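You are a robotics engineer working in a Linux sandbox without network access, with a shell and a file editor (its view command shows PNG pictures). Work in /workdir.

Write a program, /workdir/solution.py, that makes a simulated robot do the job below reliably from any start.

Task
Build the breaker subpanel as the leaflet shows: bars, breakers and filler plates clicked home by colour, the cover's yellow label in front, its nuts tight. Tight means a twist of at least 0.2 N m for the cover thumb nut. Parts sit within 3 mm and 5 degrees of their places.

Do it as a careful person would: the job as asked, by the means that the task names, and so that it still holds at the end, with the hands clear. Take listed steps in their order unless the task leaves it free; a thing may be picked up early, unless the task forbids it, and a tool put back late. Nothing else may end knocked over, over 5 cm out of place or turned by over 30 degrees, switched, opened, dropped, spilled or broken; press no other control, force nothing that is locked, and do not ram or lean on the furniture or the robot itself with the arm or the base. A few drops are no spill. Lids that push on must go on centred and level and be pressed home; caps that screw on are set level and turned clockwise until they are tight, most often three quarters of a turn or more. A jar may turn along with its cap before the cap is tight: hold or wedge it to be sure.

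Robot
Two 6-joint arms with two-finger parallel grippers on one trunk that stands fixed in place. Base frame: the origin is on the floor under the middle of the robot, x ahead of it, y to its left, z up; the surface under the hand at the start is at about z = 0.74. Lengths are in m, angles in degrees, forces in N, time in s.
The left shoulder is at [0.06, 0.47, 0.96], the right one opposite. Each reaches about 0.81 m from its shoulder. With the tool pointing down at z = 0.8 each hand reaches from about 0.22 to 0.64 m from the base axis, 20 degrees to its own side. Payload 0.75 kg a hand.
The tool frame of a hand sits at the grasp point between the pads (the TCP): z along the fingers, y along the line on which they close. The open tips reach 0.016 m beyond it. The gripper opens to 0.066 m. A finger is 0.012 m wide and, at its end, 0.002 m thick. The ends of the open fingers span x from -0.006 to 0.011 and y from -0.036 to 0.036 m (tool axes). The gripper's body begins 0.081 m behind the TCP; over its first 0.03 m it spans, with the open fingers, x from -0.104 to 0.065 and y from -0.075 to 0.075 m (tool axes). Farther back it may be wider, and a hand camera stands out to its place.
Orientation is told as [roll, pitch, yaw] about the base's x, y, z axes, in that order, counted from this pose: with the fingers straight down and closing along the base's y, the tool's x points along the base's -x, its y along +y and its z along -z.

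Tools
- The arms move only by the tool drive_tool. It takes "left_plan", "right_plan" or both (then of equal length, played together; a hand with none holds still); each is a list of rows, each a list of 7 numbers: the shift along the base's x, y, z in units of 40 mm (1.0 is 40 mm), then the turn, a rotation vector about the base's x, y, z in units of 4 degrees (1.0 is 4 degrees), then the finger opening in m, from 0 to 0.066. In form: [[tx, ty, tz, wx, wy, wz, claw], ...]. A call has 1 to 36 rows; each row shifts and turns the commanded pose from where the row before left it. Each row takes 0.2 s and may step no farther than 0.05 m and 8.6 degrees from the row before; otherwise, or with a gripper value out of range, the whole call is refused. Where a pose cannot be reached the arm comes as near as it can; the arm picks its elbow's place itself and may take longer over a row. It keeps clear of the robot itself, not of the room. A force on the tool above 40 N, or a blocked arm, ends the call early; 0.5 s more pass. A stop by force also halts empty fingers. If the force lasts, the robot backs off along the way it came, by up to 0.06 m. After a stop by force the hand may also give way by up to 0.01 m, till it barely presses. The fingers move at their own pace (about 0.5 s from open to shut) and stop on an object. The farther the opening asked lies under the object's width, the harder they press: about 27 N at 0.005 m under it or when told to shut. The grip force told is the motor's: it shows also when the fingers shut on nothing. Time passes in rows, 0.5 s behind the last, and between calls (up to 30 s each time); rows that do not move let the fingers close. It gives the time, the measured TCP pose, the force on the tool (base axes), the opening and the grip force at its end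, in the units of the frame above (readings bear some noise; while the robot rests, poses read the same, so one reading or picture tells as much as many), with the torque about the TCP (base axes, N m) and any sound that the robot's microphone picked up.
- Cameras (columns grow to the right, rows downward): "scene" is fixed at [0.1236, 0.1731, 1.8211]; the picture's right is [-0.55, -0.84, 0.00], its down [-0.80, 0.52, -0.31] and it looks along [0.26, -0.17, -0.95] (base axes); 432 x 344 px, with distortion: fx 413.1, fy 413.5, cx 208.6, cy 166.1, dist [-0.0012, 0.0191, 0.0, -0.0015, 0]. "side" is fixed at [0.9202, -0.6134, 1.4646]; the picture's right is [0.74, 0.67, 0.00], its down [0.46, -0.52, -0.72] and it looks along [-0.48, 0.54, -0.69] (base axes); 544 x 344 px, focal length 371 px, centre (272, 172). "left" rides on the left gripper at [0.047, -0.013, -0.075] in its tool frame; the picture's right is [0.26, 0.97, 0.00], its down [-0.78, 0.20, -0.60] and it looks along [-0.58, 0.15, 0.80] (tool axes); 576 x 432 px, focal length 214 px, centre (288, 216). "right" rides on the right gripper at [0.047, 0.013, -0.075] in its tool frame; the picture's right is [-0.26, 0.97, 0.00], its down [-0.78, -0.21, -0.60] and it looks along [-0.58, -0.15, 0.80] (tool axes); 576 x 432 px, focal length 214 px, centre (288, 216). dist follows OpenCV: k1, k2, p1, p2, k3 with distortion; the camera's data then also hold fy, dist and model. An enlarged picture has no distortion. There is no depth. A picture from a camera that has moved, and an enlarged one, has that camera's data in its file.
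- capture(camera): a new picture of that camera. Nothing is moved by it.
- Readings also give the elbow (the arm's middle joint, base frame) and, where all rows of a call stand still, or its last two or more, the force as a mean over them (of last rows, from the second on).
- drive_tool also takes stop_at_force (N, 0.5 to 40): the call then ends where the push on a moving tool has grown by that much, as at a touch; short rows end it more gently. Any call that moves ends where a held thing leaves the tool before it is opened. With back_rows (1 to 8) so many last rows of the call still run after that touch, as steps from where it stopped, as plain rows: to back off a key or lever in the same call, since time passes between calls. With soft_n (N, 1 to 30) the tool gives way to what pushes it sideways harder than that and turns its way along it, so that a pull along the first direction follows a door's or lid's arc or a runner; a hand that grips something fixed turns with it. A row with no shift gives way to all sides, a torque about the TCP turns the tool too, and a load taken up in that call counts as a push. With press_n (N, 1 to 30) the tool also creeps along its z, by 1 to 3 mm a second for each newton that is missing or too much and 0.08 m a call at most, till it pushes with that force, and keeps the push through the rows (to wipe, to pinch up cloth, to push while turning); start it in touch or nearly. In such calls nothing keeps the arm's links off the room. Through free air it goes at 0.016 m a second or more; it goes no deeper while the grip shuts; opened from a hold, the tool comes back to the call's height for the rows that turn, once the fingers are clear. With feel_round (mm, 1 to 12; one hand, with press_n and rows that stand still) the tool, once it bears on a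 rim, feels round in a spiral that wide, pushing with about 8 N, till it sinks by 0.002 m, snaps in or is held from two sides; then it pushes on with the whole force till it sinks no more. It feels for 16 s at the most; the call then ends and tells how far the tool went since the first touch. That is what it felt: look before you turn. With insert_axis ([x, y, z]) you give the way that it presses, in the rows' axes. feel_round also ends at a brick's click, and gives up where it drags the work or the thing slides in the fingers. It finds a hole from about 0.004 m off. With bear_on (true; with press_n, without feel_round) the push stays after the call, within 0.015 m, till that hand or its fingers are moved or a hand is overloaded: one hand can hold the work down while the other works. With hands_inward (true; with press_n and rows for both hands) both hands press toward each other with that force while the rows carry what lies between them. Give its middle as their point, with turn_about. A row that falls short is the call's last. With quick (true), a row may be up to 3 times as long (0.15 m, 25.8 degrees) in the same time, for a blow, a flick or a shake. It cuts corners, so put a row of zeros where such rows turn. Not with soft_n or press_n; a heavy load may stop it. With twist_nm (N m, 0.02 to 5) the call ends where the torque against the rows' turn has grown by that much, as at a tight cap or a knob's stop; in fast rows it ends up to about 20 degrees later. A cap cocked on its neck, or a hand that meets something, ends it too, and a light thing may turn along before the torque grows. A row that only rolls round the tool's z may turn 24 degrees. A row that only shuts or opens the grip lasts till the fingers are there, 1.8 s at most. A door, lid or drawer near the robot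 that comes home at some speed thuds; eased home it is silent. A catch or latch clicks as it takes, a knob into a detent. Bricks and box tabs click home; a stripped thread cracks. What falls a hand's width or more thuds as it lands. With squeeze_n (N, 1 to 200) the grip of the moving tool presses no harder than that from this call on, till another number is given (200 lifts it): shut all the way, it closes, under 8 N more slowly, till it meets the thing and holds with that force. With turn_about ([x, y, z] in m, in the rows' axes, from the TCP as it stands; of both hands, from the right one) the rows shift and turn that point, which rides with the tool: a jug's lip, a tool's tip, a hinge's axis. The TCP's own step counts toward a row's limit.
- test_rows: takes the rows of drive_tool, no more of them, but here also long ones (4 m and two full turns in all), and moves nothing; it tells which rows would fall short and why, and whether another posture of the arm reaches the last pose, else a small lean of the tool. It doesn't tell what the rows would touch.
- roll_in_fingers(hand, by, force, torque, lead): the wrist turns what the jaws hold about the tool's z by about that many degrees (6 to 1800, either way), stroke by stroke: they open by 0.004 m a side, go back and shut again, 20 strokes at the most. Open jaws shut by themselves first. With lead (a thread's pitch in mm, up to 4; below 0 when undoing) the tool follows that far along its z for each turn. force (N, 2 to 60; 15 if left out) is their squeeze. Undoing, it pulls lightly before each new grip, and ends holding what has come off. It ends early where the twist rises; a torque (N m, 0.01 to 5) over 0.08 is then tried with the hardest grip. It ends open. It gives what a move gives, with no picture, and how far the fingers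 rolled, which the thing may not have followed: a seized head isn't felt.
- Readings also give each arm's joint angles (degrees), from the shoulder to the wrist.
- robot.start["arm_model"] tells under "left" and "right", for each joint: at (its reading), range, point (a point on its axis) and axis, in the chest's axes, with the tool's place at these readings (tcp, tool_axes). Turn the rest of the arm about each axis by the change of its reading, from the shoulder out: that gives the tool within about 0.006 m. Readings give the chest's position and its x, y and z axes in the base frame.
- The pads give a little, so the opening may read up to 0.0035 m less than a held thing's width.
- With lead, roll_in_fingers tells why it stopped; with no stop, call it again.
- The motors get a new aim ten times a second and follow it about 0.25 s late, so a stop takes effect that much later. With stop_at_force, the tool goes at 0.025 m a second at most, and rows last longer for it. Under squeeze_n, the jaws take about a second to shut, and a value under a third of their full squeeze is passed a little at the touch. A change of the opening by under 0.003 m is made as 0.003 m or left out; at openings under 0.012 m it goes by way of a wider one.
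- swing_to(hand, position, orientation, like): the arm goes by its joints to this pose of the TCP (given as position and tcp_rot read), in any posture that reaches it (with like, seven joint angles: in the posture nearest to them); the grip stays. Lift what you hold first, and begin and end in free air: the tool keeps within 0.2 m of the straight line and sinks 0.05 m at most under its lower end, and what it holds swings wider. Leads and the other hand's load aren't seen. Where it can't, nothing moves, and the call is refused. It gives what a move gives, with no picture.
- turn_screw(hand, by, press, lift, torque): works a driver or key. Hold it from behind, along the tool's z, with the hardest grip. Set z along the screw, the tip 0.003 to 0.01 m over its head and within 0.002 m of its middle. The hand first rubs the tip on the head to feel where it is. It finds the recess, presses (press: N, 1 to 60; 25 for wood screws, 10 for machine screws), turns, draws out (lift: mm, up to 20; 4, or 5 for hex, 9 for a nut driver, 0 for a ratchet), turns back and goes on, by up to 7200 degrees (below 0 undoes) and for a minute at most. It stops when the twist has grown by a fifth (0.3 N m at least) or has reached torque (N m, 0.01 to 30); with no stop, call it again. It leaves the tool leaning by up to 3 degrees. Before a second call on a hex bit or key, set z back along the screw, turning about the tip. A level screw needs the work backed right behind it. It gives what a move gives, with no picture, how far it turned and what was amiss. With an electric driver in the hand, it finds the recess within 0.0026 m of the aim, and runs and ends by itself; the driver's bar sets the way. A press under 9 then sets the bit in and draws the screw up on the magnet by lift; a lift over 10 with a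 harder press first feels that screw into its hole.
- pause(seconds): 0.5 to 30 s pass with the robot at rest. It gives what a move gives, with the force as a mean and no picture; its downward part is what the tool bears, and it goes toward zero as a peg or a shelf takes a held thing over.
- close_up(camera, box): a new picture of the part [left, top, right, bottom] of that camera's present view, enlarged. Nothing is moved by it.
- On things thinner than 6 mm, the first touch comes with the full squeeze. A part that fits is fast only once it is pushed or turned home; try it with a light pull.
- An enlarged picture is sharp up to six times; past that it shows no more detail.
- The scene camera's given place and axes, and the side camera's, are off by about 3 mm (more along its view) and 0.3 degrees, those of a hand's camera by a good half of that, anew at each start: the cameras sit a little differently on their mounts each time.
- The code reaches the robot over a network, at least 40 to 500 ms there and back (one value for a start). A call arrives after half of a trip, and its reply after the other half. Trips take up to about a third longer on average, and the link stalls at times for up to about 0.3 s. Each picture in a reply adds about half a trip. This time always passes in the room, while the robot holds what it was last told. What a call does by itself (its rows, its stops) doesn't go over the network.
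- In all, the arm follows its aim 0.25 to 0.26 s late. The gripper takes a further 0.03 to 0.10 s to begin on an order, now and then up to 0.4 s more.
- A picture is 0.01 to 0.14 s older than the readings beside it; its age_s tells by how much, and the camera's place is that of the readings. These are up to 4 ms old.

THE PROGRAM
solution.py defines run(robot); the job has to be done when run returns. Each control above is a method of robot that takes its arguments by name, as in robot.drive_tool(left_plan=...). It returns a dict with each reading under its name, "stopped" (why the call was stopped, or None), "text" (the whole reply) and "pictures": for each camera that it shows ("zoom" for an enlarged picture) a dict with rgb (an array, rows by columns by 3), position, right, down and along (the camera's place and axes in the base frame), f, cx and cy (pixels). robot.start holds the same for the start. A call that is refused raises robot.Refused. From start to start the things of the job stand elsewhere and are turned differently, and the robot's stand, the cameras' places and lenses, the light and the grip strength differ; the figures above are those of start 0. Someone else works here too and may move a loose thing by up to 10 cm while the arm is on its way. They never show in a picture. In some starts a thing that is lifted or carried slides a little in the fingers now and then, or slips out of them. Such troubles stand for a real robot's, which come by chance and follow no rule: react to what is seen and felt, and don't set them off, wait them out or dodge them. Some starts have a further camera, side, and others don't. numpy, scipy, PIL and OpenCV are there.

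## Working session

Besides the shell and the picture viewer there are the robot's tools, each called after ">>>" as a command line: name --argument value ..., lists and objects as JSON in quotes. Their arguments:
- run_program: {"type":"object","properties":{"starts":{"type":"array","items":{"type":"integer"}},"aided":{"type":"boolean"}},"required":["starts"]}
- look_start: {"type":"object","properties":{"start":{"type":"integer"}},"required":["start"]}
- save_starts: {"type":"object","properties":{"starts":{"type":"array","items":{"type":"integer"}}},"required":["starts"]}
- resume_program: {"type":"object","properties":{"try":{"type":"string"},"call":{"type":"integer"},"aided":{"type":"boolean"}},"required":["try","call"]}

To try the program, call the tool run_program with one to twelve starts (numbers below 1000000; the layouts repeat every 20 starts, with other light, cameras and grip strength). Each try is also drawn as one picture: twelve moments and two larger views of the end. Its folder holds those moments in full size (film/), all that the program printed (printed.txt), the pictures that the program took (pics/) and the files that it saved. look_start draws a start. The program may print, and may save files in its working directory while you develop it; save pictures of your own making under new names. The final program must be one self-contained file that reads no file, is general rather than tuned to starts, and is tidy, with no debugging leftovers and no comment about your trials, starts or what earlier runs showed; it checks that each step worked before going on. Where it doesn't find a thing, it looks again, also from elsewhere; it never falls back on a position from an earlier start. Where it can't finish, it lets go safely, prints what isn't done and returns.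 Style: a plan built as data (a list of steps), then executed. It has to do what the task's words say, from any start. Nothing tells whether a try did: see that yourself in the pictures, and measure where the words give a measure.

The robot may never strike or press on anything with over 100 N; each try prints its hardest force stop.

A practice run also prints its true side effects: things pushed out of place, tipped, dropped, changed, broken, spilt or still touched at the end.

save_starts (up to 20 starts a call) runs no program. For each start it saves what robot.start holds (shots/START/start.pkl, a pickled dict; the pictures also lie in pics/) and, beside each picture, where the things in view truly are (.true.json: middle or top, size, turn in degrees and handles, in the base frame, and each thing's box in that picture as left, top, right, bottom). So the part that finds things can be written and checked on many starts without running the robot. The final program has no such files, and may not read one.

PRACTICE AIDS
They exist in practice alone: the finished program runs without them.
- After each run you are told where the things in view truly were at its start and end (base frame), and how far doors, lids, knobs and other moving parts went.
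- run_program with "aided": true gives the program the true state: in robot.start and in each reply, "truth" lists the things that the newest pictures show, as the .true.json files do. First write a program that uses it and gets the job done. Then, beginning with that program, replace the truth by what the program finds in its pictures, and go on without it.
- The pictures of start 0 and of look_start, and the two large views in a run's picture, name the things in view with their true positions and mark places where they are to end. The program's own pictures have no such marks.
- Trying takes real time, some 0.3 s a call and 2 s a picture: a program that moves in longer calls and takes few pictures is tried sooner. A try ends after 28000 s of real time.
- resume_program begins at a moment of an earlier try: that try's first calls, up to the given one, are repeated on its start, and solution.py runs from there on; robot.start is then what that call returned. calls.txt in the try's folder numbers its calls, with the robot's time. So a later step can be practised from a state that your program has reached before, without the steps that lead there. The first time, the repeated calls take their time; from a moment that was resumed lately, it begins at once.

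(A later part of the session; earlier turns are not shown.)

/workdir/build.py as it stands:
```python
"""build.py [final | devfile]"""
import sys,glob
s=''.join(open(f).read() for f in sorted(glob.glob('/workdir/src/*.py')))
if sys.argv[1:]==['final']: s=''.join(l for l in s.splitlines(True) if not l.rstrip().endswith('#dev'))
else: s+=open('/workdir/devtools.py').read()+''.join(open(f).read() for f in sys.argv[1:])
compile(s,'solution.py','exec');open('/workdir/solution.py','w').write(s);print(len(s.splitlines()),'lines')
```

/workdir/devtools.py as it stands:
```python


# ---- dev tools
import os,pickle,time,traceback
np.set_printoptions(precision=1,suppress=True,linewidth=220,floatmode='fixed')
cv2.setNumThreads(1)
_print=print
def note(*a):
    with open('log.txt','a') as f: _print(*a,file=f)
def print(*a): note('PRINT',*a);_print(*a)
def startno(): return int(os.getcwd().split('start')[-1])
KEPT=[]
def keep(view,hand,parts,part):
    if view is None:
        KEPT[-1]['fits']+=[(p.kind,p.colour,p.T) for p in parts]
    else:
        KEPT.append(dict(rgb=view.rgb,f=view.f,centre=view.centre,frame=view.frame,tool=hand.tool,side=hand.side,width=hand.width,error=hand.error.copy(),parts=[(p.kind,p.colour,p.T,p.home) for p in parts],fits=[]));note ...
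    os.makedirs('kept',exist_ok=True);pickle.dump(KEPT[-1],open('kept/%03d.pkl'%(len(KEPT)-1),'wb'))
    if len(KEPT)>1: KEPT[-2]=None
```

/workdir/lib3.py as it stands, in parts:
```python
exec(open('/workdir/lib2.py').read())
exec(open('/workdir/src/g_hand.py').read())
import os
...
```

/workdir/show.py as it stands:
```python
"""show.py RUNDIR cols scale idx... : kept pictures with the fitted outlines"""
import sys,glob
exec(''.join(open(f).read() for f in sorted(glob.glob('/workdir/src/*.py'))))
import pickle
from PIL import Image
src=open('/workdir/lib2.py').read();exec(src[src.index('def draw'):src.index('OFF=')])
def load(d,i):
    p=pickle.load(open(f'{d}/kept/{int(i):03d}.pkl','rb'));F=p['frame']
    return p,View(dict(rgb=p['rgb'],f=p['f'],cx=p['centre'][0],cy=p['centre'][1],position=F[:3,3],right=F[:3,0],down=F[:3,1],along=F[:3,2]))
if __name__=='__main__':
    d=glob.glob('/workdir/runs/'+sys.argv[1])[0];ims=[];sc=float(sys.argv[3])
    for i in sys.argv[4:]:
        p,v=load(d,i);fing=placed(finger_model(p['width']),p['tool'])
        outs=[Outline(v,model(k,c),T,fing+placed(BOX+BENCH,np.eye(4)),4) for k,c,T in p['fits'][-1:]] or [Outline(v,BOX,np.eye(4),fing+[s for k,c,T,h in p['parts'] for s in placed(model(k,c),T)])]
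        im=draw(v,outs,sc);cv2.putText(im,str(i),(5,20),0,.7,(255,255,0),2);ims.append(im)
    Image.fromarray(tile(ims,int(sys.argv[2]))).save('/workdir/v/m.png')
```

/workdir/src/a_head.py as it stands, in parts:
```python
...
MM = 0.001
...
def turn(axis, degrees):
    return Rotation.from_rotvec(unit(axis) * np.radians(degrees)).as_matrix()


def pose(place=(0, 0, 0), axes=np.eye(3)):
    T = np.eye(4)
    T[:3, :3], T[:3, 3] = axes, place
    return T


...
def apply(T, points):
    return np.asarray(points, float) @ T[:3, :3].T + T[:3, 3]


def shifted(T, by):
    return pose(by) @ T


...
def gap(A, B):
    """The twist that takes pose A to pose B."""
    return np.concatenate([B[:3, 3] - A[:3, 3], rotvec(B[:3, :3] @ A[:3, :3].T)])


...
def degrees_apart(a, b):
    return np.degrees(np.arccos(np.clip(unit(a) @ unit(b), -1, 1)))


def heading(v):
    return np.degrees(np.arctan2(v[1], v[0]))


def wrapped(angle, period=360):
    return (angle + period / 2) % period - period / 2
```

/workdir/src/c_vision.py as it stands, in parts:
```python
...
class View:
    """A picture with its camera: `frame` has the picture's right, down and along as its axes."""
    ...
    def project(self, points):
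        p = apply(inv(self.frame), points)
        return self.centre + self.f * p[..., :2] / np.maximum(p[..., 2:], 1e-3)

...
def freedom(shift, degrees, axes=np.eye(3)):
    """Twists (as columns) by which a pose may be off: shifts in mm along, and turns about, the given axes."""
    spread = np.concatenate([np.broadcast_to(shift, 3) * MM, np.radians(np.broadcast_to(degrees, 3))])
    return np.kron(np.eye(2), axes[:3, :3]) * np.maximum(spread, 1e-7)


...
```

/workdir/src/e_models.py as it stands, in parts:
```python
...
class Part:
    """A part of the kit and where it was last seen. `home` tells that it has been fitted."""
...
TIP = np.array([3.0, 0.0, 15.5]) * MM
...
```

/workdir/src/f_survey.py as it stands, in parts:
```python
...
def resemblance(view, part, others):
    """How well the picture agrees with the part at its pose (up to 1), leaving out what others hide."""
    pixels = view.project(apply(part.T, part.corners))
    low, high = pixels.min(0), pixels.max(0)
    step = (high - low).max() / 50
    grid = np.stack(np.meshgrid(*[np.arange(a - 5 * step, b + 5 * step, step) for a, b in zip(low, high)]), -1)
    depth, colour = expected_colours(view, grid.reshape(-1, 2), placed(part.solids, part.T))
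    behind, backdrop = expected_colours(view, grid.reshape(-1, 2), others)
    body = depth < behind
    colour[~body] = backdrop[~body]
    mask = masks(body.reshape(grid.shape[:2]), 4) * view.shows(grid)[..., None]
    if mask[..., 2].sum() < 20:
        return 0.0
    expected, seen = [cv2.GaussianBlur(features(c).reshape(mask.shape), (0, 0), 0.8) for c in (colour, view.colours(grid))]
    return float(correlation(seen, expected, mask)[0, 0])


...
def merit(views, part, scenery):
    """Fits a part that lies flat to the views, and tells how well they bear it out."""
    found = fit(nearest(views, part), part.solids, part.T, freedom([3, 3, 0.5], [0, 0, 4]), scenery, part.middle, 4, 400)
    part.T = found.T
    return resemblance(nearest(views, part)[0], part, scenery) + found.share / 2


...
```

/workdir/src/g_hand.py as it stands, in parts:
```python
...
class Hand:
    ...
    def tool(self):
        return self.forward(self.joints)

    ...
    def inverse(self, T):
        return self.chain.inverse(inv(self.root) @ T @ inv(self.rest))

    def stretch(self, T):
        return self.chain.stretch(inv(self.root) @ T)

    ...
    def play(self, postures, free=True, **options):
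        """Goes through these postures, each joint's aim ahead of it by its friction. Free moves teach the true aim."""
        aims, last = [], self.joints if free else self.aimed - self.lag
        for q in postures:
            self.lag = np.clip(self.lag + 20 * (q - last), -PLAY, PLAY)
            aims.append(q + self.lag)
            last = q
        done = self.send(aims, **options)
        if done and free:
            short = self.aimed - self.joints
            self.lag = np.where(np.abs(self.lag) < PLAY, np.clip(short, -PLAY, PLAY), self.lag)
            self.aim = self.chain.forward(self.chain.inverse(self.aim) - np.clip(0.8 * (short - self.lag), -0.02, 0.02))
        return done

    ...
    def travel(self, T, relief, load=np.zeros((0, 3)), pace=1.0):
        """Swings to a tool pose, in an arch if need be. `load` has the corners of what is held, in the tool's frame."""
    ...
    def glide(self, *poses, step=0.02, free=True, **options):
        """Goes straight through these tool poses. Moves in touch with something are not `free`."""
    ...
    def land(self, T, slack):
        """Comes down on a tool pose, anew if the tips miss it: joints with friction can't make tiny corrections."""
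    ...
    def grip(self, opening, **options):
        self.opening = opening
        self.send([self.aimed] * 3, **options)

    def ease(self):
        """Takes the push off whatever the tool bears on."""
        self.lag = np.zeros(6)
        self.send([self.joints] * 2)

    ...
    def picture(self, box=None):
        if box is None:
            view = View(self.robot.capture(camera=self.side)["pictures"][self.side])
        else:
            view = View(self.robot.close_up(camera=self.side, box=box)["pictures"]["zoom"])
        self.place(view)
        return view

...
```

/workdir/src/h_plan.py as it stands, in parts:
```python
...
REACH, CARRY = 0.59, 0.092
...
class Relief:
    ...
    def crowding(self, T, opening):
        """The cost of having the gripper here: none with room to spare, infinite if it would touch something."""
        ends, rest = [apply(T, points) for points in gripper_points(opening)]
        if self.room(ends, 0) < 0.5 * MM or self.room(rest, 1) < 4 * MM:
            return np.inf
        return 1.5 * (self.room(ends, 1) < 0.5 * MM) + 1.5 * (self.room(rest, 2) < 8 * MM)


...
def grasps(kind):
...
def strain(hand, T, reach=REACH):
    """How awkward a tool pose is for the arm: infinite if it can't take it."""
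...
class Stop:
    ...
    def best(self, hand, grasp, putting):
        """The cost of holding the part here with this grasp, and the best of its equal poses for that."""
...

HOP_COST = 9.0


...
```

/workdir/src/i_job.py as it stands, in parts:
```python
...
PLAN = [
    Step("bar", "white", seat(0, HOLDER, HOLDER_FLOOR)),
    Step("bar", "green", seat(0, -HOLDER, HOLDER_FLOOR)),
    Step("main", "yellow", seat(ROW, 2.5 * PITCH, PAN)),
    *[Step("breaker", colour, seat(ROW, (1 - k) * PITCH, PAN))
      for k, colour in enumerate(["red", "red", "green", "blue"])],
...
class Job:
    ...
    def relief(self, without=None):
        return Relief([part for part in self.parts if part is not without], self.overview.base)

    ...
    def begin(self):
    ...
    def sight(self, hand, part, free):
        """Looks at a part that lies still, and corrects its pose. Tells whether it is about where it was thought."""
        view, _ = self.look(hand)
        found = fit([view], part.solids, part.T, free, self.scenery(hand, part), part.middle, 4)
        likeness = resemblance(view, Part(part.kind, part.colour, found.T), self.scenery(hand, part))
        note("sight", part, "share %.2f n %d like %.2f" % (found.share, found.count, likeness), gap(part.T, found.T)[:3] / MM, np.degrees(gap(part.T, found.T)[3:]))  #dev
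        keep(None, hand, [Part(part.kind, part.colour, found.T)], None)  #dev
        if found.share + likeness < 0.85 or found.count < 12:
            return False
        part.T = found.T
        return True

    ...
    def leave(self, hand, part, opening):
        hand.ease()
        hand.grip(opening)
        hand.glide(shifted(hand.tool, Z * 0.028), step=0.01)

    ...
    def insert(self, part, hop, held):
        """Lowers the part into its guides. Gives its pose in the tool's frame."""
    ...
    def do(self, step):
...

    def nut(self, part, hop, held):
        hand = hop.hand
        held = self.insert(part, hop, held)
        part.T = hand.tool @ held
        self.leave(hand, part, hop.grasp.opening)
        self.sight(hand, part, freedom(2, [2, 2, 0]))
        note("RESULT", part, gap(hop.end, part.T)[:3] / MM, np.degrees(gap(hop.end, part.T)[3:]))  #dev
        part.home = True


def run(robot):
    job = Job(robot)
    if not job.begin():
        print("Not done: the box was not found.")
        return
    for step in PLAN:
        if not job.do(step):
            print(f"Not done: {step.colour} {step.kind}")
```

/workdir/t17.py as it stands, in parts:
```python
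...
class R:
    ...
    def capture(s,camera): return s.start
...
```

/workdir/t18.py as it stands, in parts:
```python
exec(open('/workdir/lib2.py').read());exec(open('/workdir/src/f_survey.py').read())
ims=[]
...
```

```bash
cd /workdir && cat runs/019_start3/log.txt | cut -c1-200 | head -230
```

```text
stock: searched [('bar', 'white'), ('bar', 'green'), ('main', 'yellow')] 20 have 20 [('white bar', np.True_, array([-170.3,   99.8])), ('steel cover', np.True_, array([  -5.2, -320.3])), ('blue breake

HOP white bar U cost 10 left w 12.3 lean 10 10 [-170.3   99.8   -0.0] [  0.0 121.0  25.0] t 5.0
   look share 0.79 n 234 [ -7.4 -12.3  -0.7]
   [pic 0 t 41]
   look share 0.73 n 449 [ 0.8  4.1 -1.5]
   [pic 1 t 46]
   look share 0.83 n 507 [ 0.6  0.1 -0.8]
   [pic 2 t 51]
   look share 0.80 n 155 [ 0.1  0.5 -0.4]
   [pic 3 t 59]
sight white bar share 0.90 n 184 like 0.86 [0.3 0.1 0.4] [-0.1 -0.1  0.0]
land [-1.4  1.0  0.6]
land [-0.5  0.3 -0.2]
gripped 10.9 expected 12.3
   look share 0.75 n 256 [ 0.1 -0.3  0.7]
   [pic 4 t 75]
in hand share 0.72 n 115 [-0.2  1.3  0.5] [1.3 0.6 0.5] at [  1.0 123.6  52.6] [2.0 0.2 1.0] w 10.9
land [-1.0 -0.3 -1.3]
lowered [-0.3  0.6  2.0] [ 0.1 -0.0 -0.1]
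press 4 [ 0.4 -0.1 -0.0] [ 0.0 -0.2 -0.1] F [ 0.8 -0.5  6.1]  
press 8 [ 0.2 -0.0 -0.1] [-0.1 -0.3 -0.1] F [ 9.3 -7.2 11.0]  
press 12 [-0.1  0.1 -0.2] [-0.2 -0.1  0.1] F [ 6.0 -3.2 13.0]  
press 15 [-0.3  0.2 -0.6] [-0.1  0.1  0.1] F [-3.7  3.2 15.0]  
press 18 [-0.3  0.1 -0.8] [-0.1  0.3  0.1] F [-5.1  4.5 16.6]  
   heard/stopped left snap None
press 21 [-0.1 -0.5 -1.6] [-0.1  0.1  0.1] F [-3.2  2.8 18.2] snap 
   look share 0.77 n 289 [-0.1  0.1  0.4]
   [pic 5 t 93]
sight white bar share 0.68 n 42 like 0.60 [ 0.2 -0.2  1.4] [-0.2 -0.2  0.0]
RESULT white bar True [-0.2 -0.1  1.9] [-0.1 -0.1 -0.0]

HOP green bar U cost 14 right w 12.3 lean 20 20 [-170.3  -45.0    0.0] [   0.0 -121.0   25.0] t 10.8
   look share 0.78 n 238 [  1.7 -10.0  -1.6]
   [pic 6 t 109]
   look share 0.78 n 476 [ 0.9  0.9 -0.0]
   [pic 7 t 114]
   look share 0.79 n 548 [-0.4  0.8  0.9]
   [pic 8 t 119]
   look share 0.80 n 129 [-0.5  0.3  0.3]
   [pic 9 t 127]
sight green bar share 0.61 n 113 like 0.86 [0.3 0.1 0.9] [ 0.1 -0.0 -0.1]
land [-0.2  0.7 -0.1]
gripped 10.9 expected 12.3
   look share 0.75 n 244 [-0.0 -0.1  0.2]
   [pic 10 t 140]
in hand share 0.37 n 58 [ 0.3 -0.4  1.1] [-0.4  0.3 -0.1] at [   1.0 -123.9   53.0] [-1.3  0.3 -0.5] w 10.9
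in hand share 0.36 n 57 [ 0.3 -0.4  1.2] [-0.3  0.3 -0.1] at [   1.0 -123.9   53.1] [-1.3  0.3 -0.5] w 10.9
land [ 0.6 -0.5 -0.5]
lowered [-0.2  0.7  2.0] [-0.1 -0.2 -0.1]
press 4 [ 0.2 -0.2 -0.2] [-0.1 -0.1 -0.0] F [1.0 2.1 9.4]  
press 8 [ 0.1 -0.2 -0.2] [ 0.2  0.1 -0.2] F [ 1.8  0.9 12.6]  
press 12 [-0.0 -0.2 -0.1] [ 0.3  0.2 -0.2] F [ 1.4  1.8 13.3]  
press 15 [ 0.1 -0.2 -0.1] [ 0.2  0.1 -0.1] F [-2.3 -3.9 16.4]  
press 18 [-0.3 -0.4 -0.2] [ 0.3  0.0 -0.2] F [-1.5 -3.0 18.1]  
   heard/stopped right snap None
press 21 [-0.6 -0.6 -0.1] [ 0.2  0.3 -0.0] F [-3.8 -5.3 19.9] snap 
   look share 0.74 n 262 [0.2 0.1 0.1]
   [pic 11 t 159]
sight green bar share 0.67 n 81 like 0.87 [ 0.4 -0.2  0.7] [-0.1  0.3  0.2]
RESULT green bar True [-0.3  0.0  2.5] [-0.0  0.5  0.1]

HOP yellow main U cost 16 left w 38.1 lean 35 35 [-154.5  226.8    0.0] [43.0 65.5 11.0] t 102.2
   look share 0.75 n 89 [-0.9  0.1 -0.8]
   [pic 12 t 176]
sight yellow main share 0.74 n 169 like 0.91 [ 1.0  0.4 -0.6] [-0.1 -0.4 -0.2]
land [-1.0  0.7  0.1]
gripped 38.6 expected 38.1
   look share 0.62 n 200 [ 0.6  0.5 -0.0]
   [pic 13 t 188]
in hand share 0.56 n 134 [0.5 0.1 0.9] [-1.2 -0.6 -0.3] at [42.0 64.8 32.3] [-0.7 -0.2 -0.1] w 38.6
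land [-1.3  2.0 -1.5]
land [ 0.8 -2.6  5.1]
land [0.3 1.2 0.7]
lowered [-0.1 -0.4  4.1] [-0.5 -0.6 -0.2]
press 4 [-1.0  0.1 -2.6] [-0.2  0.1  0.2] F [ 8.1 -8.3  0.5]  
press 8 [-0.9  0.2 -2.8] [-0.3  0.2 -0.0] F [ 7.6 -8.0  4.8]  
press 12 [-1.4  0.5 -2.8] [-0.5  0.5  0.3] F [-3.1  3.3  7.5]  
press 15 [-1.5  0.3 -3.1] [-0.5  0.6  0.2] F [ 3.9 -3.6 10.7]  
press 18 [-1.2  0.2 -3.5] [-0.3  0.4  0.2] F [-3.2  4.6 13.7]  
press 21 [-1.1  0.1 -3.6] [-0.2  0.3  0.3] F [-0.1  1.4 18.4]  
   heard/stopped left snap None
press 24 [ 0.1 -0.8 -4.4] [-0.4  0.1  0.0] F [-2.4  3.5 16.5] snap 
   look share 0.65 n 213 [ 0.1  0.7 -0.3]
   [pic 14 t 214]
sight yellow main share 0.65 n 147 like 0.93 [0.3 1.4 1.3] [ 1.0 -0.3 -0.1]
RESULT yellow main True [ 0.2 -0.2  0.9] [ 0.2 -0.8 -0.3]

HOP red breaker U cost 23 left w 12 lean 50 50 [-154.4  304.9    0.0] [43.0 26.2 11.0] t 214.0
   look share 0.00 n 0 [0.0 0.0 0.0]
   [pic 15 t 222]
sight red breaker share 0.72 n 73 like 0.89 [ 0.3 -0.2 -0.5] [-0.0 -0.1 -0.0]
land [0.4 0.3 2.0]
land [-0.4  1.3 -1.2]
land [ 1.2  0.3 -0.4]
gripped 12.2 expected 12
   look share 0.76 n 137 [-0.2  1.0 -0.4]
   [pic 16 t 244]
in hand share 0.56 n 28 [-1.6  2.5 -0.8] [ 1.1 -0.4 -0.5] at [37.5 22.4 32.9] [  2.4  -3.5 178.7] w 12.2
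land [-0.5 -4.3  1.6]
land [-1.8  0.6  4.8]
land [-2.2  0.6 -1.1]
lowered [ 0.7 -0.2  1.1] [ 0.3 -0.0 -0.1]
press 4 [ 0.8 -0.2 -0.0] [-0.2  0.3  0.1] F [-7.0  9.3  8.4]  
press 8 [ 0.8 -0.1 -0.3] [-0.3  0.4  0.1] F [ 0.8 -1.6 11.5]  
press 12 [ 0.7  0.3 -0.4] [-0.7  0.4  0.7] F [ 2.3 -2.3 13.7]  
   heard/stopped left snap None
press 15 [-0.5  0.2 -1.6] [-0.5  0.4  0.5] F [ 7.6 -6.8 15.8] snap 
   look share 0.76 n 176 [ 0.2  0.1 -0.2]
   [pic 17 t 266]
sight red breaker share 0.68 n 53 like 0.88 [0.2 0.5 1.9] [ 0.5 -0.6  0.4]
RESULT red breaker True [-0.1  0.0  1.3] [ 0.2 -0.3  0.7]

HOP red breaker U cost 30 left w 12 lean 50 50 [-42.2 245.0   0.0] [43.0  0.0 11.0] t 265.6
   look share 0.68 n 236 [-0.2  0.2  0.3]
   [pic 18 t 273]
sight red breaker share 0.65 n 85 like 0.88 [ 0.3 -0.2 -0.1] [ 0.0 -0.0 -0.1]
land [-1.0  1.3  0.9]
land [-1.0  0.9 -1.5]
land [0.5 1.8 1.0]
gripped 12.2 expected 12
   look share 0.73 n 161 [0.3 0.1 0.2]
   [pic 19 t 293]
in hand share 0.53 n 25 [ 0.3  0.2 -0.2] [-0.7 -0.2 -0.5] at [40.7 -4.2 30.7] [  0.2   0.7 179.2] w 12.2
land [0.9 1.3 2.4]
land [-0.8  0.9 -0.7]
lowered [0.4 0.3 1.9] [-0.3 -0.3  0.1]
press 4 [-0.2 -0.2 -0.3] [-0.2 -0.3  0.2] F [ 1.7 -1.9  5.4]  
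press 8 [-0.2  0.2 -0.3] [-0.6  0.4  0.3] F [-3.3  6.6  8.5]  
press 12 [-0.8 -0.1 -0.7] [-0.8  0.8  0.3] F [-4.5  7.5 13.3]  
press 15 [-0.9 -0.0 -0.8] [-0.8  0.7  0.5] F [-4.0  8.1 17.0]  
press 18 [-1.1 -0.5 -0.9] [-0.6  0.7  0.4] F [ 4.8 -4.9 18.2]  
   heard/stopped left snap None
press 21 [-0.4 -0.8 -1.9] [-0.8  0.3  0.1] F [ 12.4 -13.8  21.8] snap 
   look share 0.73 n 190 [0.3 0.1 0.2]
   [pic 20 t 314]
sight red breaker share 0.66 n 74 like 0.87 [0.3 1.1 1.4] [ 0.9 -0.5  0.4]
RESULT red breaker True [-0.1 -0.4  1.5] [-0.2 -0.5  0.6]

HOP blue breaker U cost 10 left w 12 lean 10 10 [ 69.7 365.2   0.0] [-43.0  78.7  11.0] t 314.2
   look share 0.00 n 0 [0.0 0.0 0.0]
   [pic 21 t 324]
sight blue breaker share 0.77 n 113 like 0.89 [ 0.1 -0.2 -1.0] [-0.0 -0.1 -0.2]
land [-2.8  0.4 17.2]
land [-8.2  2.3  1.6]
land [-2.2  0.5  1.0]
gripped 12.2 expected 12
   look share 0.66 n 346 [-0.7  0.0  0.4]
   [pic 22 t 343]
in hand share 0.55 n 77 [ 1.2  0.4 -0.2] [-1.0 -1.1 -0.5] at [-39.1  74.7  42.7] [-1.1 -1.7 -0.5] w 12.2
land [-1.8  0.6 -0.5]
land [ 1.4 -1.0  1.4]
land [0.2 0.2 4.0]
land [ 0.9 -0.2  2.4]
lowered [ 1.4 -0.5 -0.3] [-0.0 -0.3 -0.1]
press 4 [-0.3  0.3  0.0] [ 0.1 -0.0  0.0] F [-8.3  7.9  5.5]  
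press 8 [-0.3  0.2 -0.2] [ 0.1 -0.0  0.0] F [-4.2  3.8  9.1]  
   heard/stopped left snap None
press 12 [-0.8  0.6 -1.2] [0.2 0.2 0.0] F [-0.5  0.0 16.2] snap 
   look share 0.71 n 350 [-0.5 -0.1  0.3]
   [pic 23 t 367]
sight blue breaker share 0.65 n 97 like 0.92 [-0.1  0.7  1.9] [ 0.7 -0.4  0.6]
RESULT blue breaker True [0.3 1.1 0.5] [ 0.8 -0.5  0.5]

HOP red breaker U cost 14 left w 12 lean 20 20 [ 69.8 305.2   0.0] [-43.0  52.4  11.0] t 366.7
   look share 0.93 n 10 [-0.7 -0.1 -0.5]
   [pic 24 t 373]
sight red breaker share 0.73 n 140 like 0.87 [ 0.3 -0.3 -1.2] [-0.1 -0.1 -0.1]
land [-1.1 -0.7 -0.1]
gripped 12.2 expected 12
   look share 0.63 n 429 [-0.6 -0.1  0.4]
   [pic 25 t 385]
in hand share 0.57 n 80 [0.1 2.4 0.8] [ 0.9 -0.3 -0.1] at [-42.0  51.0  42.4] [ 1.0 -0.7 -0.2] w 12.2
land [ 0.0  0.1 -0.2]
lowered [0.6 0.0 1.2] [-0.3 -0.3 -0.0]
press 4 [ 0.2 -0.2 -0.1] [-0.1  0.0 -0.2] F [ 1.9 -4.4  9.5]  
press 8 [ 0.4 -0.1 -0.2] [-0.5  0.3  0.0] F [-4.4  5.4 11.0]  
press 12 [ 0.1 -0.0 -0.2] [-0.5  0.2  0.5] F [ 0.7 -0.4 12.7]  
press 15 [-0.6  0.2 -0.4] [-0.2  0.3  0.5] F [-3.7  4.7 15.4]  
   heard/stopped left snap None
press 18 [-0.4 -0.1 -1.4] [-0.1  0.2  0.3] F [-3.0  3.6 16.0] snap 
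   look share 0.64 n 474 [-0.3  0.1  0.3]
   [pic 26 t 402]
sight red breaker share 0.77 n 104 like 0.91 [0.4 0.9 1.0] [ 1.1 -0.5 -0.5]
RESULT red breaker True [0.4 0.7 0.8] [ 0.8 -0.6 -0.3]
```

View /workdir/runs/019_start3/film.png

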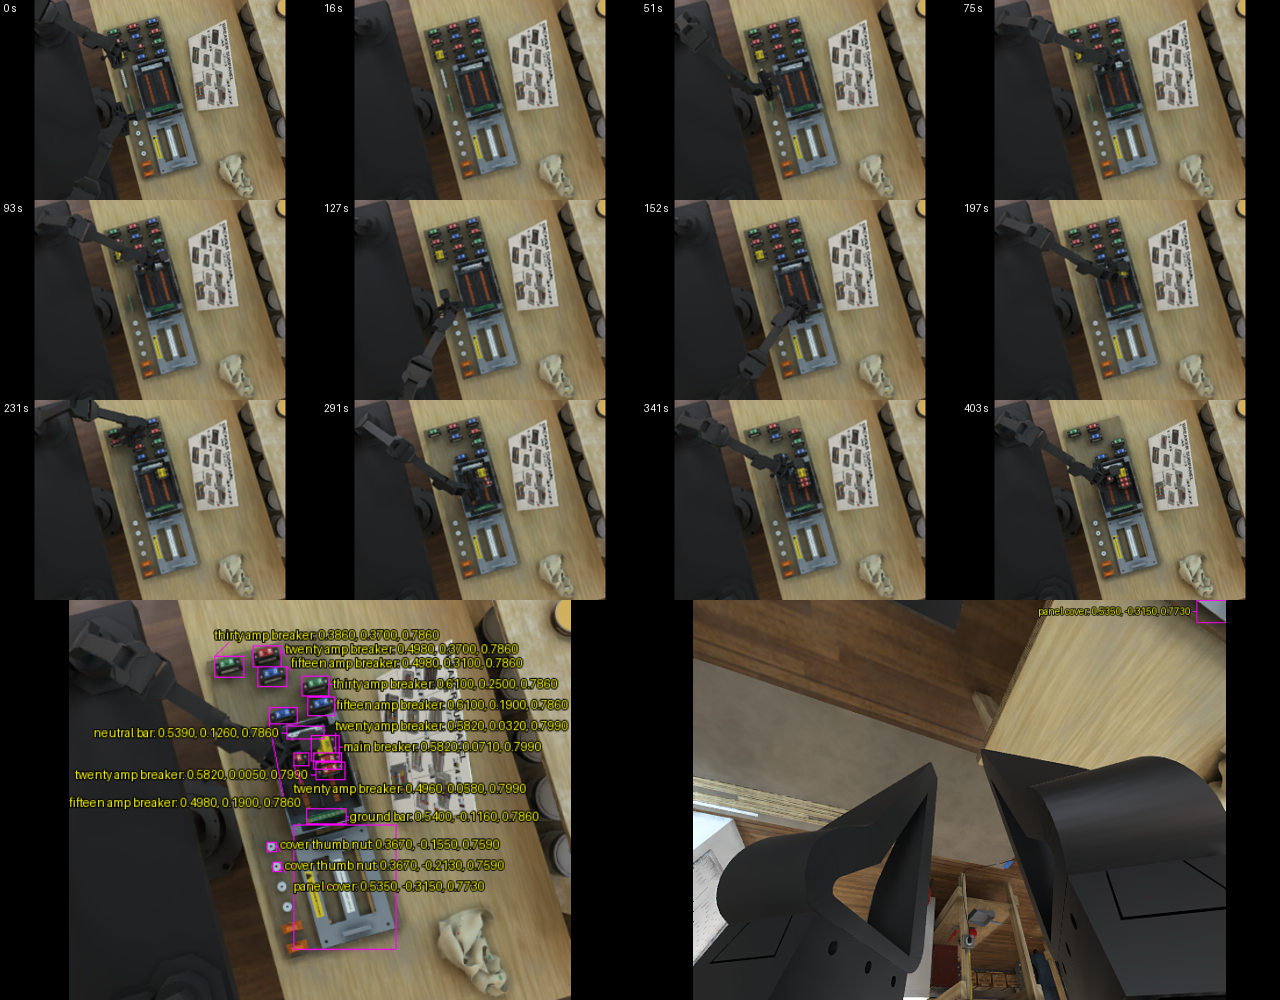

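```bash
cd /workdir; cat runs/019_start23/log.txt | cut -c1-200 | head -150; python3 show.py '019_start23' 2 1.1 3 4 2 1
```

```text
stock: searched [('bar', 'white'), ('bar', 'green'), ('main', 'yellow')] 20 have 20 [('blue breaker', np.True_, array([ 70.1, 365.8])), ('red breaker', np.True_, array([-42.2, 365.6])), ('silver nut',

HOP steel cover U cost 11 right w 11.7 lean 20 20 [  -4.9 -319.7    9.9] [ 0.0  0.0 53.0] t 7.6
   look share 0.77 n 225 [ 6.0 -1.0  4.3]
   [pic 0 t 32]
   look share 0.76 n 478 [ 0.9 -0.3  0.3]
   [pic 1 t 35]
   look share 0.83 n 539 [-1.2  1.0  0.6]
   [pic 2 t 40]
   look share 0.00 n 0 [0.0 0.0 0.0]
   [pic 3 t 46]
sight steel cover share 0.77 n 256 like 0.00 [ 0.3 -1.9  1.0] [-0.4 -0.1 -0.1]
PRINT steel cover: it is not where it was; looking again
stock: searched [] 0 have 20 []

HOP steel cover U cost 11 right w 11.7 lean 20 20 [  -4.8 -319.9    8.8] [ 0.0  0.0 53.0] t 51.5
   look share 0.00 n 0 [0.0 0.0 0.0]
   [pic 4 t 59]
sight steel cover share 0.76 n 255 like 0.00 [ 0.0 -1.5  1.8] [-0.4 -0.1 -0.1]
PRINT steel cover: it is not where it was; looking again
stock: searched [] 0 have 20 []

HOP steel cover U cost 11 right w 11.7 lean 20 20 [  -4.7 -320.0    8.4] [ 0.0  0.0 53.0] t 65.2
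   look share 0.00 n 0 [0.0 0.0 0.0]
   [pic 5 t 73]
sight steel cover share 0.76 n 251 like 0.00 [ 0.3 -1.6  2.3] [-0.5 -0.1 -0.1]
PRINT steel cover: it is not where it was; looking again
stock: searched [] 0 have 20 []

HOP steel cover U cost 11 right w 11.7 lean 20 20 [  -4.7 -320.1    8.2] [ 0.0  0.0 53.0] t 79.3
   look share 0.00 n 0 [0.0 0.0 0.0]
   [pic 6 t 87]
sight steel cover share 0.75 n 250 like 0.00 [ 0.3 -1.5  2.7] [-0.4 -0.1 -0.1]
PRINT steel cover: it is not where it was; looking again
stock: searched [] 0 have 20 []

HOP steel cover U cost 11 right w 11.7 lean 20 20 [  -4.7 -320.1    8.1] [ 0.0  0.0 53.0] t 93.2
   look share 0.00 n 0 [0.0 0.0 0.0]
   [pic 7 t 101]
sight steel cover share 0.76 n 252 like 0.00 [ 0.1 -1.3  2.5] [-0.5 -0.1 -0.1]
PRINT steel cover: it is not where it was; looking again
stock: searched [] 0 have 20 []

HOP steel cover U cost 11 right w 11.7 lean 20 20 [  -4.7 -320.1    8.0] [ 0.0  0.0 53.0] t 107.0
   look share 0.00 n 0 [0.0 0.0 0.0]
   [pic 8 t 115]
sight steel cover share 0.75 n 248 like 0.00 [ 0.3 -1.5  2.6] [-0.4 -0.1 -0.1]
PRINT steel cover: it is not where it was; looking again
stock: searched [] 0 have 20 []

HOP steel cover U cost 11 right w 11.7 lean 20 20 [  -4.7 -320.1    8.0] [ 0.0  0.0 53.0] t 121.1
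   look share 0.00 n 0 [0.0 0.0 0.0]
   [pic 9 t 129]
sight steel cover share 0.76 n 250 like 0.00 [ 0.4 -1.6  2.5] [-0.5 -0.1 -0.1]
PRINT steel cover: it is not where it was; looking again
stock: searched [] 0 have 20 []
PRINT Not done ('cover', 'steel')

HOP silver nut U cost 9 right w 25.6 lean 0 0 [-172.9 -159.8    0.0] [ -89.0 -134.0   55.0] t 135.0
   look share 0.72 n 188 [0.0 0.5 0.2]
   [pic 10 t 144]
sight silver nut share 0.98 n 34 like 0.80 [-0.4 -0.6 -0.3] [-0.0  0.0 -0.0]
land [-0.6 -0.8 -0.8]
gripped 24.2 expected 25.6
   look share 0.79 n 116 [0.1 0.0 0.2]
   [pic 11 t 153]
in hand share 0.80 n 28 [ 0.4  0.5 -0.3] [0.8 0.4 0.0] at [ -88.3 -133.1   86.8] [ 1.0  0.0 45.2] w 24.2
land [ 0.8 -0.1  1.0]
lowered [0.1 0.1 5.8] [ 0.2 -0.4 -0.2]
   look share 0.69 n 162 [-0.0  0.1  0.2]
   [pic 12 t 160]
sight silver nut share 0.85 n 31 like 0.80 [-0.3 -0.2  0.8] [-0.2  0.4 -0.0]
RESULT silver nut [-0.2 -0.1  6.6] [-0.0  0.1 -0.2]

HOP silver nut U cost 14 right w 25.6 lean 35 35 [-172.9 -217.7   -0.0] [  89.0 -134.0   55.0] t 160.4
   look share 0.50 n 16 [ 0.1 -0.0  0.1]
   [pic 13 t 166]
sight silver nut share 0.92 n 35 like 0.67 [ 0.1 -0.9 -0.7] [-0.0 -0.0 -0.0]
land [-3.3 -1.7  0.4]
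land [-0.2 -0.0 -1.9]
land [1.6 0.1 0.7]
gripped 24.2 expected 25.6
   look share 0.67 n 214 [-0.3 -0.4 -0.4]
   [pic 14 t 182]
in hand share 0.70 n 25 [ 0.4 -0.6 -0.4] [-0.1  0.3  0.2] at [  88.7 -133.6   81.8] [-0.5  1.8 30.2] w 24.2
land [ 0.6 -2.0  1.5]
land [-0.2 -0.4  3.8]
land [ 0.6 -0.8  3.8]
land [0.3 0.1 1.3]
lowered [ 1.1 -0.1  6.0] [ 0.4 -0.6  0.0]
   look share 0.63 n 177 [ 0.1  0.1 -0.3]
   [pic 15 t 196]
sight silver nut share 0.68 n 22 like 0.63 [-0.4  0.3 -0.2] [-0.5  0.3  0.0]
RESULT silver nut [0.7 0.1 5.9] [-0.2 -0.3  0.0]

HOP orange filler U cost 17 right w 11.8 lean 40 40 [-174.6 -445.7   -0.1] [ 43.0 -78.7  50.0] t 196.4
   look share 0.00 n 0 [0.0 0.0 0.0]
   [pic 16 t 202]
sight orange filler share 0.80 n 33 like 0.90 [ 1.1 -3.0  0.4] [-0.1  0.0  0.1]
land [-1.1  0.0  1.7]
land [-0.3  0.0 -1.2]
gripped 10.9 expected 11.8
   look share 0.79 n 162 [-0.7  0.2 -0.1]
   [pic 17 t 217]
in hand share 0.76 n 26 [-0.4 -0.8  0.1] [ 0.5  0.2 -0.2] at [ 43.3 -81.9  74.2] [  -1.7    0.5 -179.5] w 10.9
land [-1.1 -1.4 -2.9]
land [-0.2  0.7  3.0]
land [-0.3  0.4  3.4]
land [-0.1 -0.3  3.8]
lowered [ 0.2  0.4 -3.0] [ 0.0  0.2 -0.2]
press 4 [-3.2  1.0 -6.9] [0.2 1.0 0.1] F [-1.1 -1.1  1.4]  
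press 8 [ -3.8  -1.9 -16.3] [-0.2  1.3 -0.7] F [0.6 0.9 2.9]  
press 12 [ -4.6  -1.9 -25.3] [-0.1  1.5 -0.7] F [-0.2  1.0  5.1]  
press 15 [ -2.8  -0.9 -25.4] [-0.2  0.9 -0.2] F [-6.2 -6.2  7.8]  
press 18 [ -0.8   0.2 -25.5] [ 0.3  0.1 -0.2] F [-2.6 -0.5 10.9]  
press 21 [ -0.3   0.3 -25.5] [0.3 0.1 0.1] F [-5.1 -3.3 16.0]  
press 24 [ -0.4   0.4 -25.6] [ 0.5  0.1 -0.1] F [-1.2 -1.5 18.2]  
press 27 [ -0.3   0.4 -25.6] [ 0.4  0.1 -0.2] F [-6.0 -7.0 20.6]  
press 30 [ -0.5   0.4 -25.3] [ 0.4  0.6 -0.2] F [-5.2 -7.0 23.2]  
press 30 [ -0.6   0.6 -25.4] [ 0.5  0.6 -0.2] F [ 2.9  2.9 23.0]  
   look share 0.68 n 226 [ 0.1 -0.0 -0.1]
   [pic 18 t 241]
sight orange filler share 0.26 n 10 like 0.29 [-0.7 -0.3  0.1] [-0.0  0.2 -0.2]
RESULT orange filler False [ -1.0   0.8 -28.5] [ 0.5  0.8 -0.3]

HOP orange filler U cost 13 right w 11.8 lean 25 25 [-174.8 -390.5    0.1] [-43.0 -78.7  50.0] t 243.0
   look share 0.00 n 0 [0.0 0.0 0.0]
   [pic 19 t 251]
sight orange filler share 0.85 n 32 like 0.88 [ 0.9 -2.4  0.3] [-0.1 -0.0 -0.3]
land [-9.1 -1.5  6.5]
land [-3.8 -0.7  0.5]
land [-1.7 -0.4 -1.5]
gripped 10.9 expected 11.8
   look share 0.65 n 300 [-0.1  0.3  0.5]
   [pic 20 t 268]
in hand share 0.86 n 33 [-0.3 -0.7  0.3] [0.7 0.1 0.2] at [-43.8 -82.7  74.3] [  -1.4    0.4 -179.9] w 10.9
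land [-0.8 -1.2 -3.7]
land [-0.9  1.1  2.3]
land [-0.1 -0.3  0.1]
lowered [-0.1 -0.2 -0.9] [ 0.2 -0.2 -0.2]
press 4 [-2.0 -1.3 -4.8] [-0.1  0.5  0.0] F [0.7 1.4 2.5]  
press 8 [ -3.9  -2.2 -11.8] [-0.2  1.2 -0.6] F [-0.1  1.3  3.1]  
press 12 [ -4.3  -2.7 -20.0] [-0.4  1.4 -0.8] F [-1.7 -2.2  2.8]  
press 15 [ -3.5  -0.6 -25.1] [-0.1  1.0 -0.2] F [-0.8 -1.8  2.0]  
press 18 [ -2.4   0.1 -27.5] [ 0.1  0.7 -0.1] F [-1.1 -0.4  4.2]  
press 21 [ -1.7   0.3 -27.7] [0.1 0.3 0.1] F [-2.9 -2.7  9.7]  
press 24 [ -1.6   0.4 -27.7] [-0.0  0.2  0.1] F [-1.4 -2.1 12.2]  
press 27 [ -1.4   0.6 -27.7] [ 0.1  0.1 -0.4] F [-7.3 -8.7 17.2]  
press 30 [ -1.2   0.7 -27.7] [ 0.2  0.2 -0.1] F [-2.2  1.1 19.9]  
press 30 [ -0.9   1.1 -27.7] [0.2 0.1 0.0] F [-4.7 -3.4 20.8]  
```

View /workdir/v/m.png

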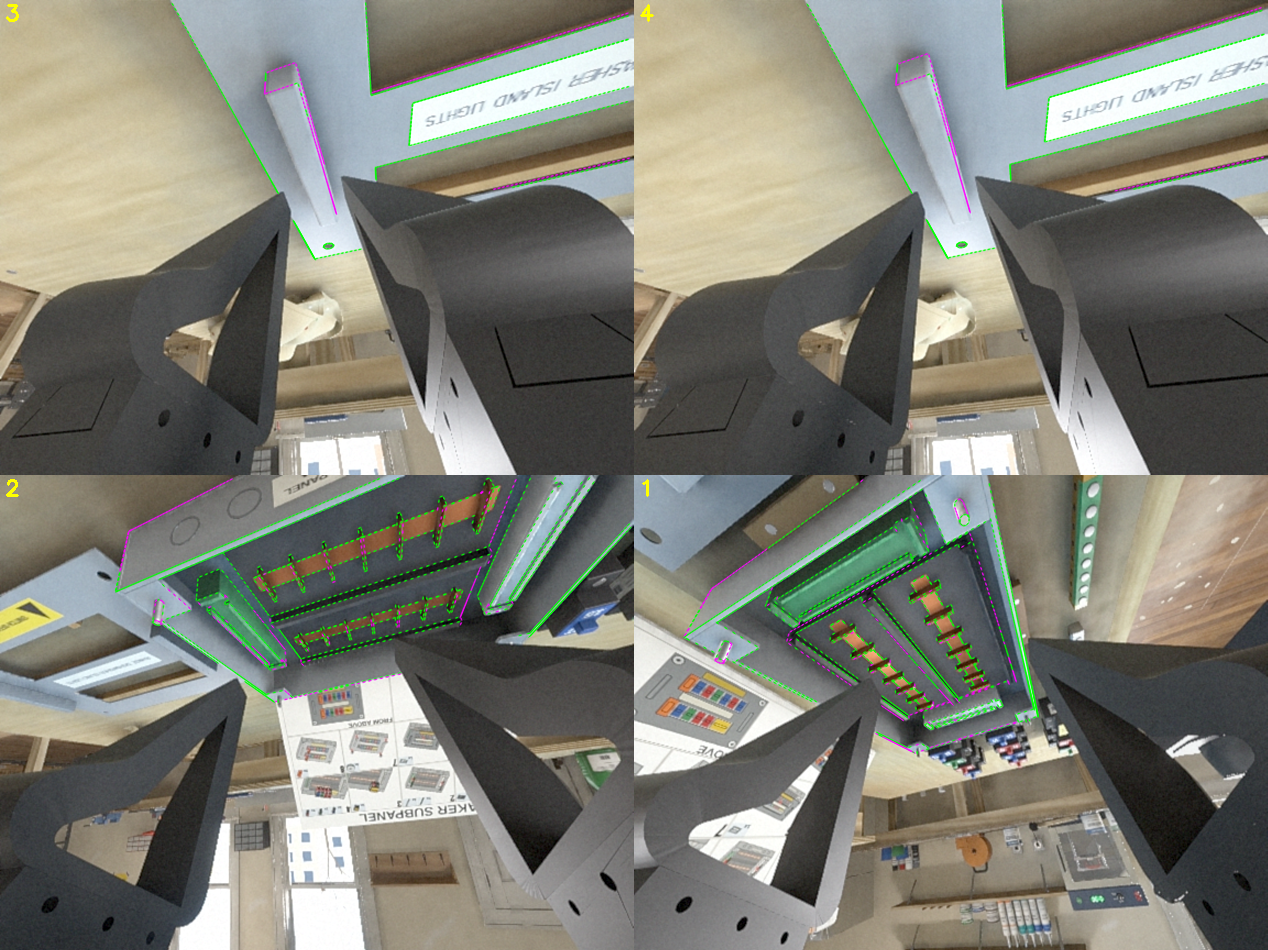

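```bash
cd /workdir && python3 - <<'E'
import re
def sub(f,a,b,n=1):
    s=open(f).read();assert a in s,(f,a);open(f,'w').write(s.replace(a,b,n))
sub('src/f_survey.py',"    pixels = view.project(apply(part.T, part.corners))\n    low, high = pixels.min(0), pixels.max(0)\n    step = (high - low).max() / 50\n",
"    pixels = np.clip(view.project(apply(part.T, part.corners)), 0, view.size)\n    low, high = pixels.min(0), pixels.max(0)\n    step = max((high - low).max(), 10) / 50\n")
sub('src/f_survey.py',"freedom([3, 3, 0.5], [0, 0, 4]), scenery","freedom([3, 3, 0], [0, 0, 4]), scenery")
sub('src/g_hand.py',"            short = self.aimed - self.joints\n","            short = self.aimed - self.joints\n            if np.abs(short - self.lag).max() > 0.012: note('      short', np.degrees(short - self.lag), 'n', len(aims), 's %.3f' % self.stretch(self.tool), [l for l in self.reading['text'].splitlines() if 'short' in l or 'reach' in l])  #dev\n")
sub('src/h_plan.py',"HOP_COST = 9.0\n",'''def stroke(hand, nut, relief):
    """The grasp, and the run of headings (clockwise), over which this hand turns the nut best."""
    runs = []
    for grasp in grasps("nut"):
        run, last = [], None
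        for yaw in range(720, 0, -5):
            T = pose(nut.T[:3, 3], turn(Z, yaw)) @ grasp.T
            q = hand.inverse(T)
            able = strain(hand, T, REACH + 0.004) + relief.crowding(T, grasp.opening) < np.inf
            run = run + [yaw] if able and run and np.abs(q - last).max() < 0.5 else [yaw] * int(able)
            last = q
            runs.append((min(len(run) * 5, 200) - degrees_apart(T[:3, 2], -Z), grasp, run))
    _, grasp, run = max(runs, key=lambda way: way[0] + len(way[2]) / 1000)
    spare = max(len(run) - 41, 0) // 2
    return grasp, run[spare:len(run) - spare]


HOP_COST = 9.0
''')
s=open('src/i_job.py').read()
i=s.index('    def nut(self');j=s.index('def run(robot)')
s=s[:i]+'''    def nut(self, part, hop, held):
        hand = hop.hand
        held = self.insert(part, hop, held)
        part.T = hand.tool @ held
        self.leave(hand, part, hop.grasp.opening)
        self.sight(hand, part, freedom(2, [2, 2, 0]))
        note("RESULT", part, gap(hop.end, part.T)[:3] / MM, np.degrees(gap(hop.end, part.T)[3:]))  #dev
        grasp, yaws = stroke(hand, part, self.relief(part))
        note("stroke", yaws[0], yaws[-1], degrees_apart(grasp.T[:3, 2], -Z))  #dev
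        stops = 0
        for count in range(40):
            part.T = pose([*hop.end[:2, 3], part.T[2, 3]])
            poses = [part.T @ pose(axes=turn(Z, yaw)) @ grasp.T for yaw in yaws]
            if count == 0:
                hand.travel(shifted(poses[0], Z * 0.028), self.relief())
                hand.land(poses[0], 2 * MM)
            else:
                hand.glide(*poses[::-1])
            note("start", (apply(hand.tool, TIP) - apply(poses[0], TIP)) / MM)  #dev
            hand.grip(0, squeeze_n=20)
            hand.grip(0)
            start = hand.tool
            done = hand.glide(*poses[1:], free=False, twist_nm=0.3)
            note("turned %.0f w %.1f" % (wrapped(heading(hand.tool[:3, 1]) - heading(start[:3, 1]) + 150) - 150, hand.width), (apply(hand.tool, TIP) - apply(poses[-1], TIP)) / MM, "F", np.array(hand.reading[hand.side + "_contact_force"]), "M", hand.reading[hand.side + "_wrist_torque"], hand.reading[hand.side + "_grip_force"])  #dev
            hand.ease()
            hand.grip(grasp.opening)
            self.sight(hand, part, freedom([0.5, 0.5, 1.5], [1, 1, 0]))
            note("height %.1f" % (part.T[2, 3] / MM))  #dev
            stops += not done
            if stops >= 3:
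                break
            if not done:
                yaws = [y for y in yaws]
                k = np.argmin([np.linalg.norm(gap(hand.tool, T)[3:]) for T in poses])
                hand.glide(*poses[k:])
        hand.grip(grasp.opening, squeeze_n=200)
        part.home = True


'''+s[j:]
open('src/i_job.py','w').write(s)
sub('src/i_job.py',"        keep(None, hand, [Part(part.kind, part.colour, found.T)], None)  #dev\n        if found.share + likeness","        keep(None, hand, [Part(part.kind, part.colour, found.T)], None); truly(hand, part)  #dev\n        if found.share + likeness")
sub('src/i_job.py',"            keep(None, hand, [Part(part.kind, part.colour, found.T)], None)  #dev\n            if found.share > 0.4","            keep(None, hand, [Part(part.kind, part.colour, found.T)], None); truly(hand, part)  #dev\n            if found.share > 0.4")
sub('src/g_hand.py','''            view = View(self.robot.capture(camera=self.side)["pictures"][self.side])''','''            view = View(self.robot.capture(camera=self.side)["pictures"][self.side])''')
E
grep -n "OFF=" -A6 lib2.py | head -20; python3 - <<'E'
import json
t=json.load(open('/workdir/shots/3/pics/000_scene.true.json')) if True else 0
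print(type(t), str(t)[:1200])
E
```

```text
28:OFF={0:(0,0),6:(0,0),12:(0,0),16:(0,0),4:(0,-.05),9:(0,-.05),14:(0,-.05),17:(0,-.05),18:(0,-.05),3:(.05,0),11:(.05,0),13:(.05,0),5:(.05,-.05),1:(.1,0),19:(.1,0),2:(.05,.05),7:(.05,.05),8:(0,.1),10:(0,.05),15:(.05,.1)}
29-def kit(s): o=OFF[s%20];return pose((.49+o[0],.005+o[1],.752))
<class 'dict'> {'time_s': 0.0, 'things': [{'name': 'panel cover', 'centre': [0.535, -0.315, 0.773], 'size': [0.3, 0.21, 0.019], 'yaw': -90.0, 'tilt': 0, 'foot_top_z': [0.764, 0.783], 'box': [193, 193, 281, 300]}, {'name': 'twenty amp breaker', 'centre': [0.498, 0.25, 0.786], 'size': [0.025, 0.074, 0.069], 'yaw': -90.0, 'tilt': 0, 'foot_top_z': [0.752, 0.821], 'box': [170, 74, 191, 91]}, {'name': 'twenty amp breaker', 'centre': [0.61, 0.31, 0.786], 'size': [0.025, 0.074, 0.069], 'yaw': -90.0, 'tilt': 0, 'foot_top_z': [0.752, 0.821], 'box': [195, 48, 219, 65]}, {'name': 'thirty amp breaker', 'centre': [0.386, 0.37, 0.786], 'size': [0.025, 0.074, 0.069], 'yaw': -90.0, 'tilt': 0, 'foot_top_z': [0.752, 0.821], 'box': [125, 48, 150, 63]}, {'name': 'fifteen amp breaker', 'centre': [0.61, 0.19, 0.786], 'size': [0.025, 0.074, 0.069], 'yaw': -90.0, 'tilt': 0, 'foot_top_z': [0.752, 0.821], 'box': [205, 83, 228, 99]}, {'name': 'fifteen amp breaker', 'centre': [0.61, 0.37, 0.786], 'size': [0.025, 0.074, 0.069], 'yaw': -90.0, 'tilt': 0, 'foot_top_z': [0.752, 0.821], 'box': [190, 30, 214, 48]}, {'name': 'twenty amp breaker', 'centre': [0.386, 0.31, 0.786], 'size': [0.025, 0.074, 0.069], 'yaw': -90.0, 'tilt': 0,
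```

```bash
cd /workdir && cat >> devtools.py <<'E'
OFF={0:(0,0),6:(0,0),12:(0,0),16:(0,0),4:(0,-.05),9:(0,-.05),14:(0,-.05),17:(0,-.05),18:(0,-.05),3:(.05,0),11:(.05,0),13:(.05,0),5:(.05,-.05),1:(.1,0),19:(.1,0),2:(.05,.05),7:(.05,.05),8:(0,.1),10:(0,.05),15:(.05,.1)}
TRUTH=[]
class Spy:
    def __init__(s,r): s.r=r;s.start=r.start;s.Refused=r.Refused
    def __getattr__(s,n):
        def f(**k):
            a=getattr(s.r,n)(**k)
            if a.get('truth'): TRUTH[:]=a['truth']['things'] if isinstance(a['truth'],dict) else a['truth']
            return a
        return f
def truly(hand,part):
    if TRUTH:
        o=OFF[startno()%20];K=np.array([.49+o[0],.005+o[1],.752])
        t=min(TRUTH,key=lambda t:np.linalg.norm(t.get('centre',9)-K-part.middle))
        if np.linalg.norm(t['centre']-K-part.middle)<.04: note('      TRUE',t['name'],(t['centre']-K)/MM,'yaw',t['yaw'],'tilt',t['tilt'],'foot %.0f'%((t['foot_top_z'][0]-.752)/MM))
E
cat > dev1.py <<'E'
def run(robot):
    s=startno();job=Job(Spy(robot))
    try:
        job.begin()
        steps=PLAN[:5] if s<20 else [PLAN[13],PLAN[14],PLAN[16],PLAN[18],PLAN[19]]
        for step in steps:
            if not job.do(step): print('Not done',step[:2])
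    except Exception: note(traceback.format_exc())
E
python3 build.py dev1.py
```

```text
1577 lines
```

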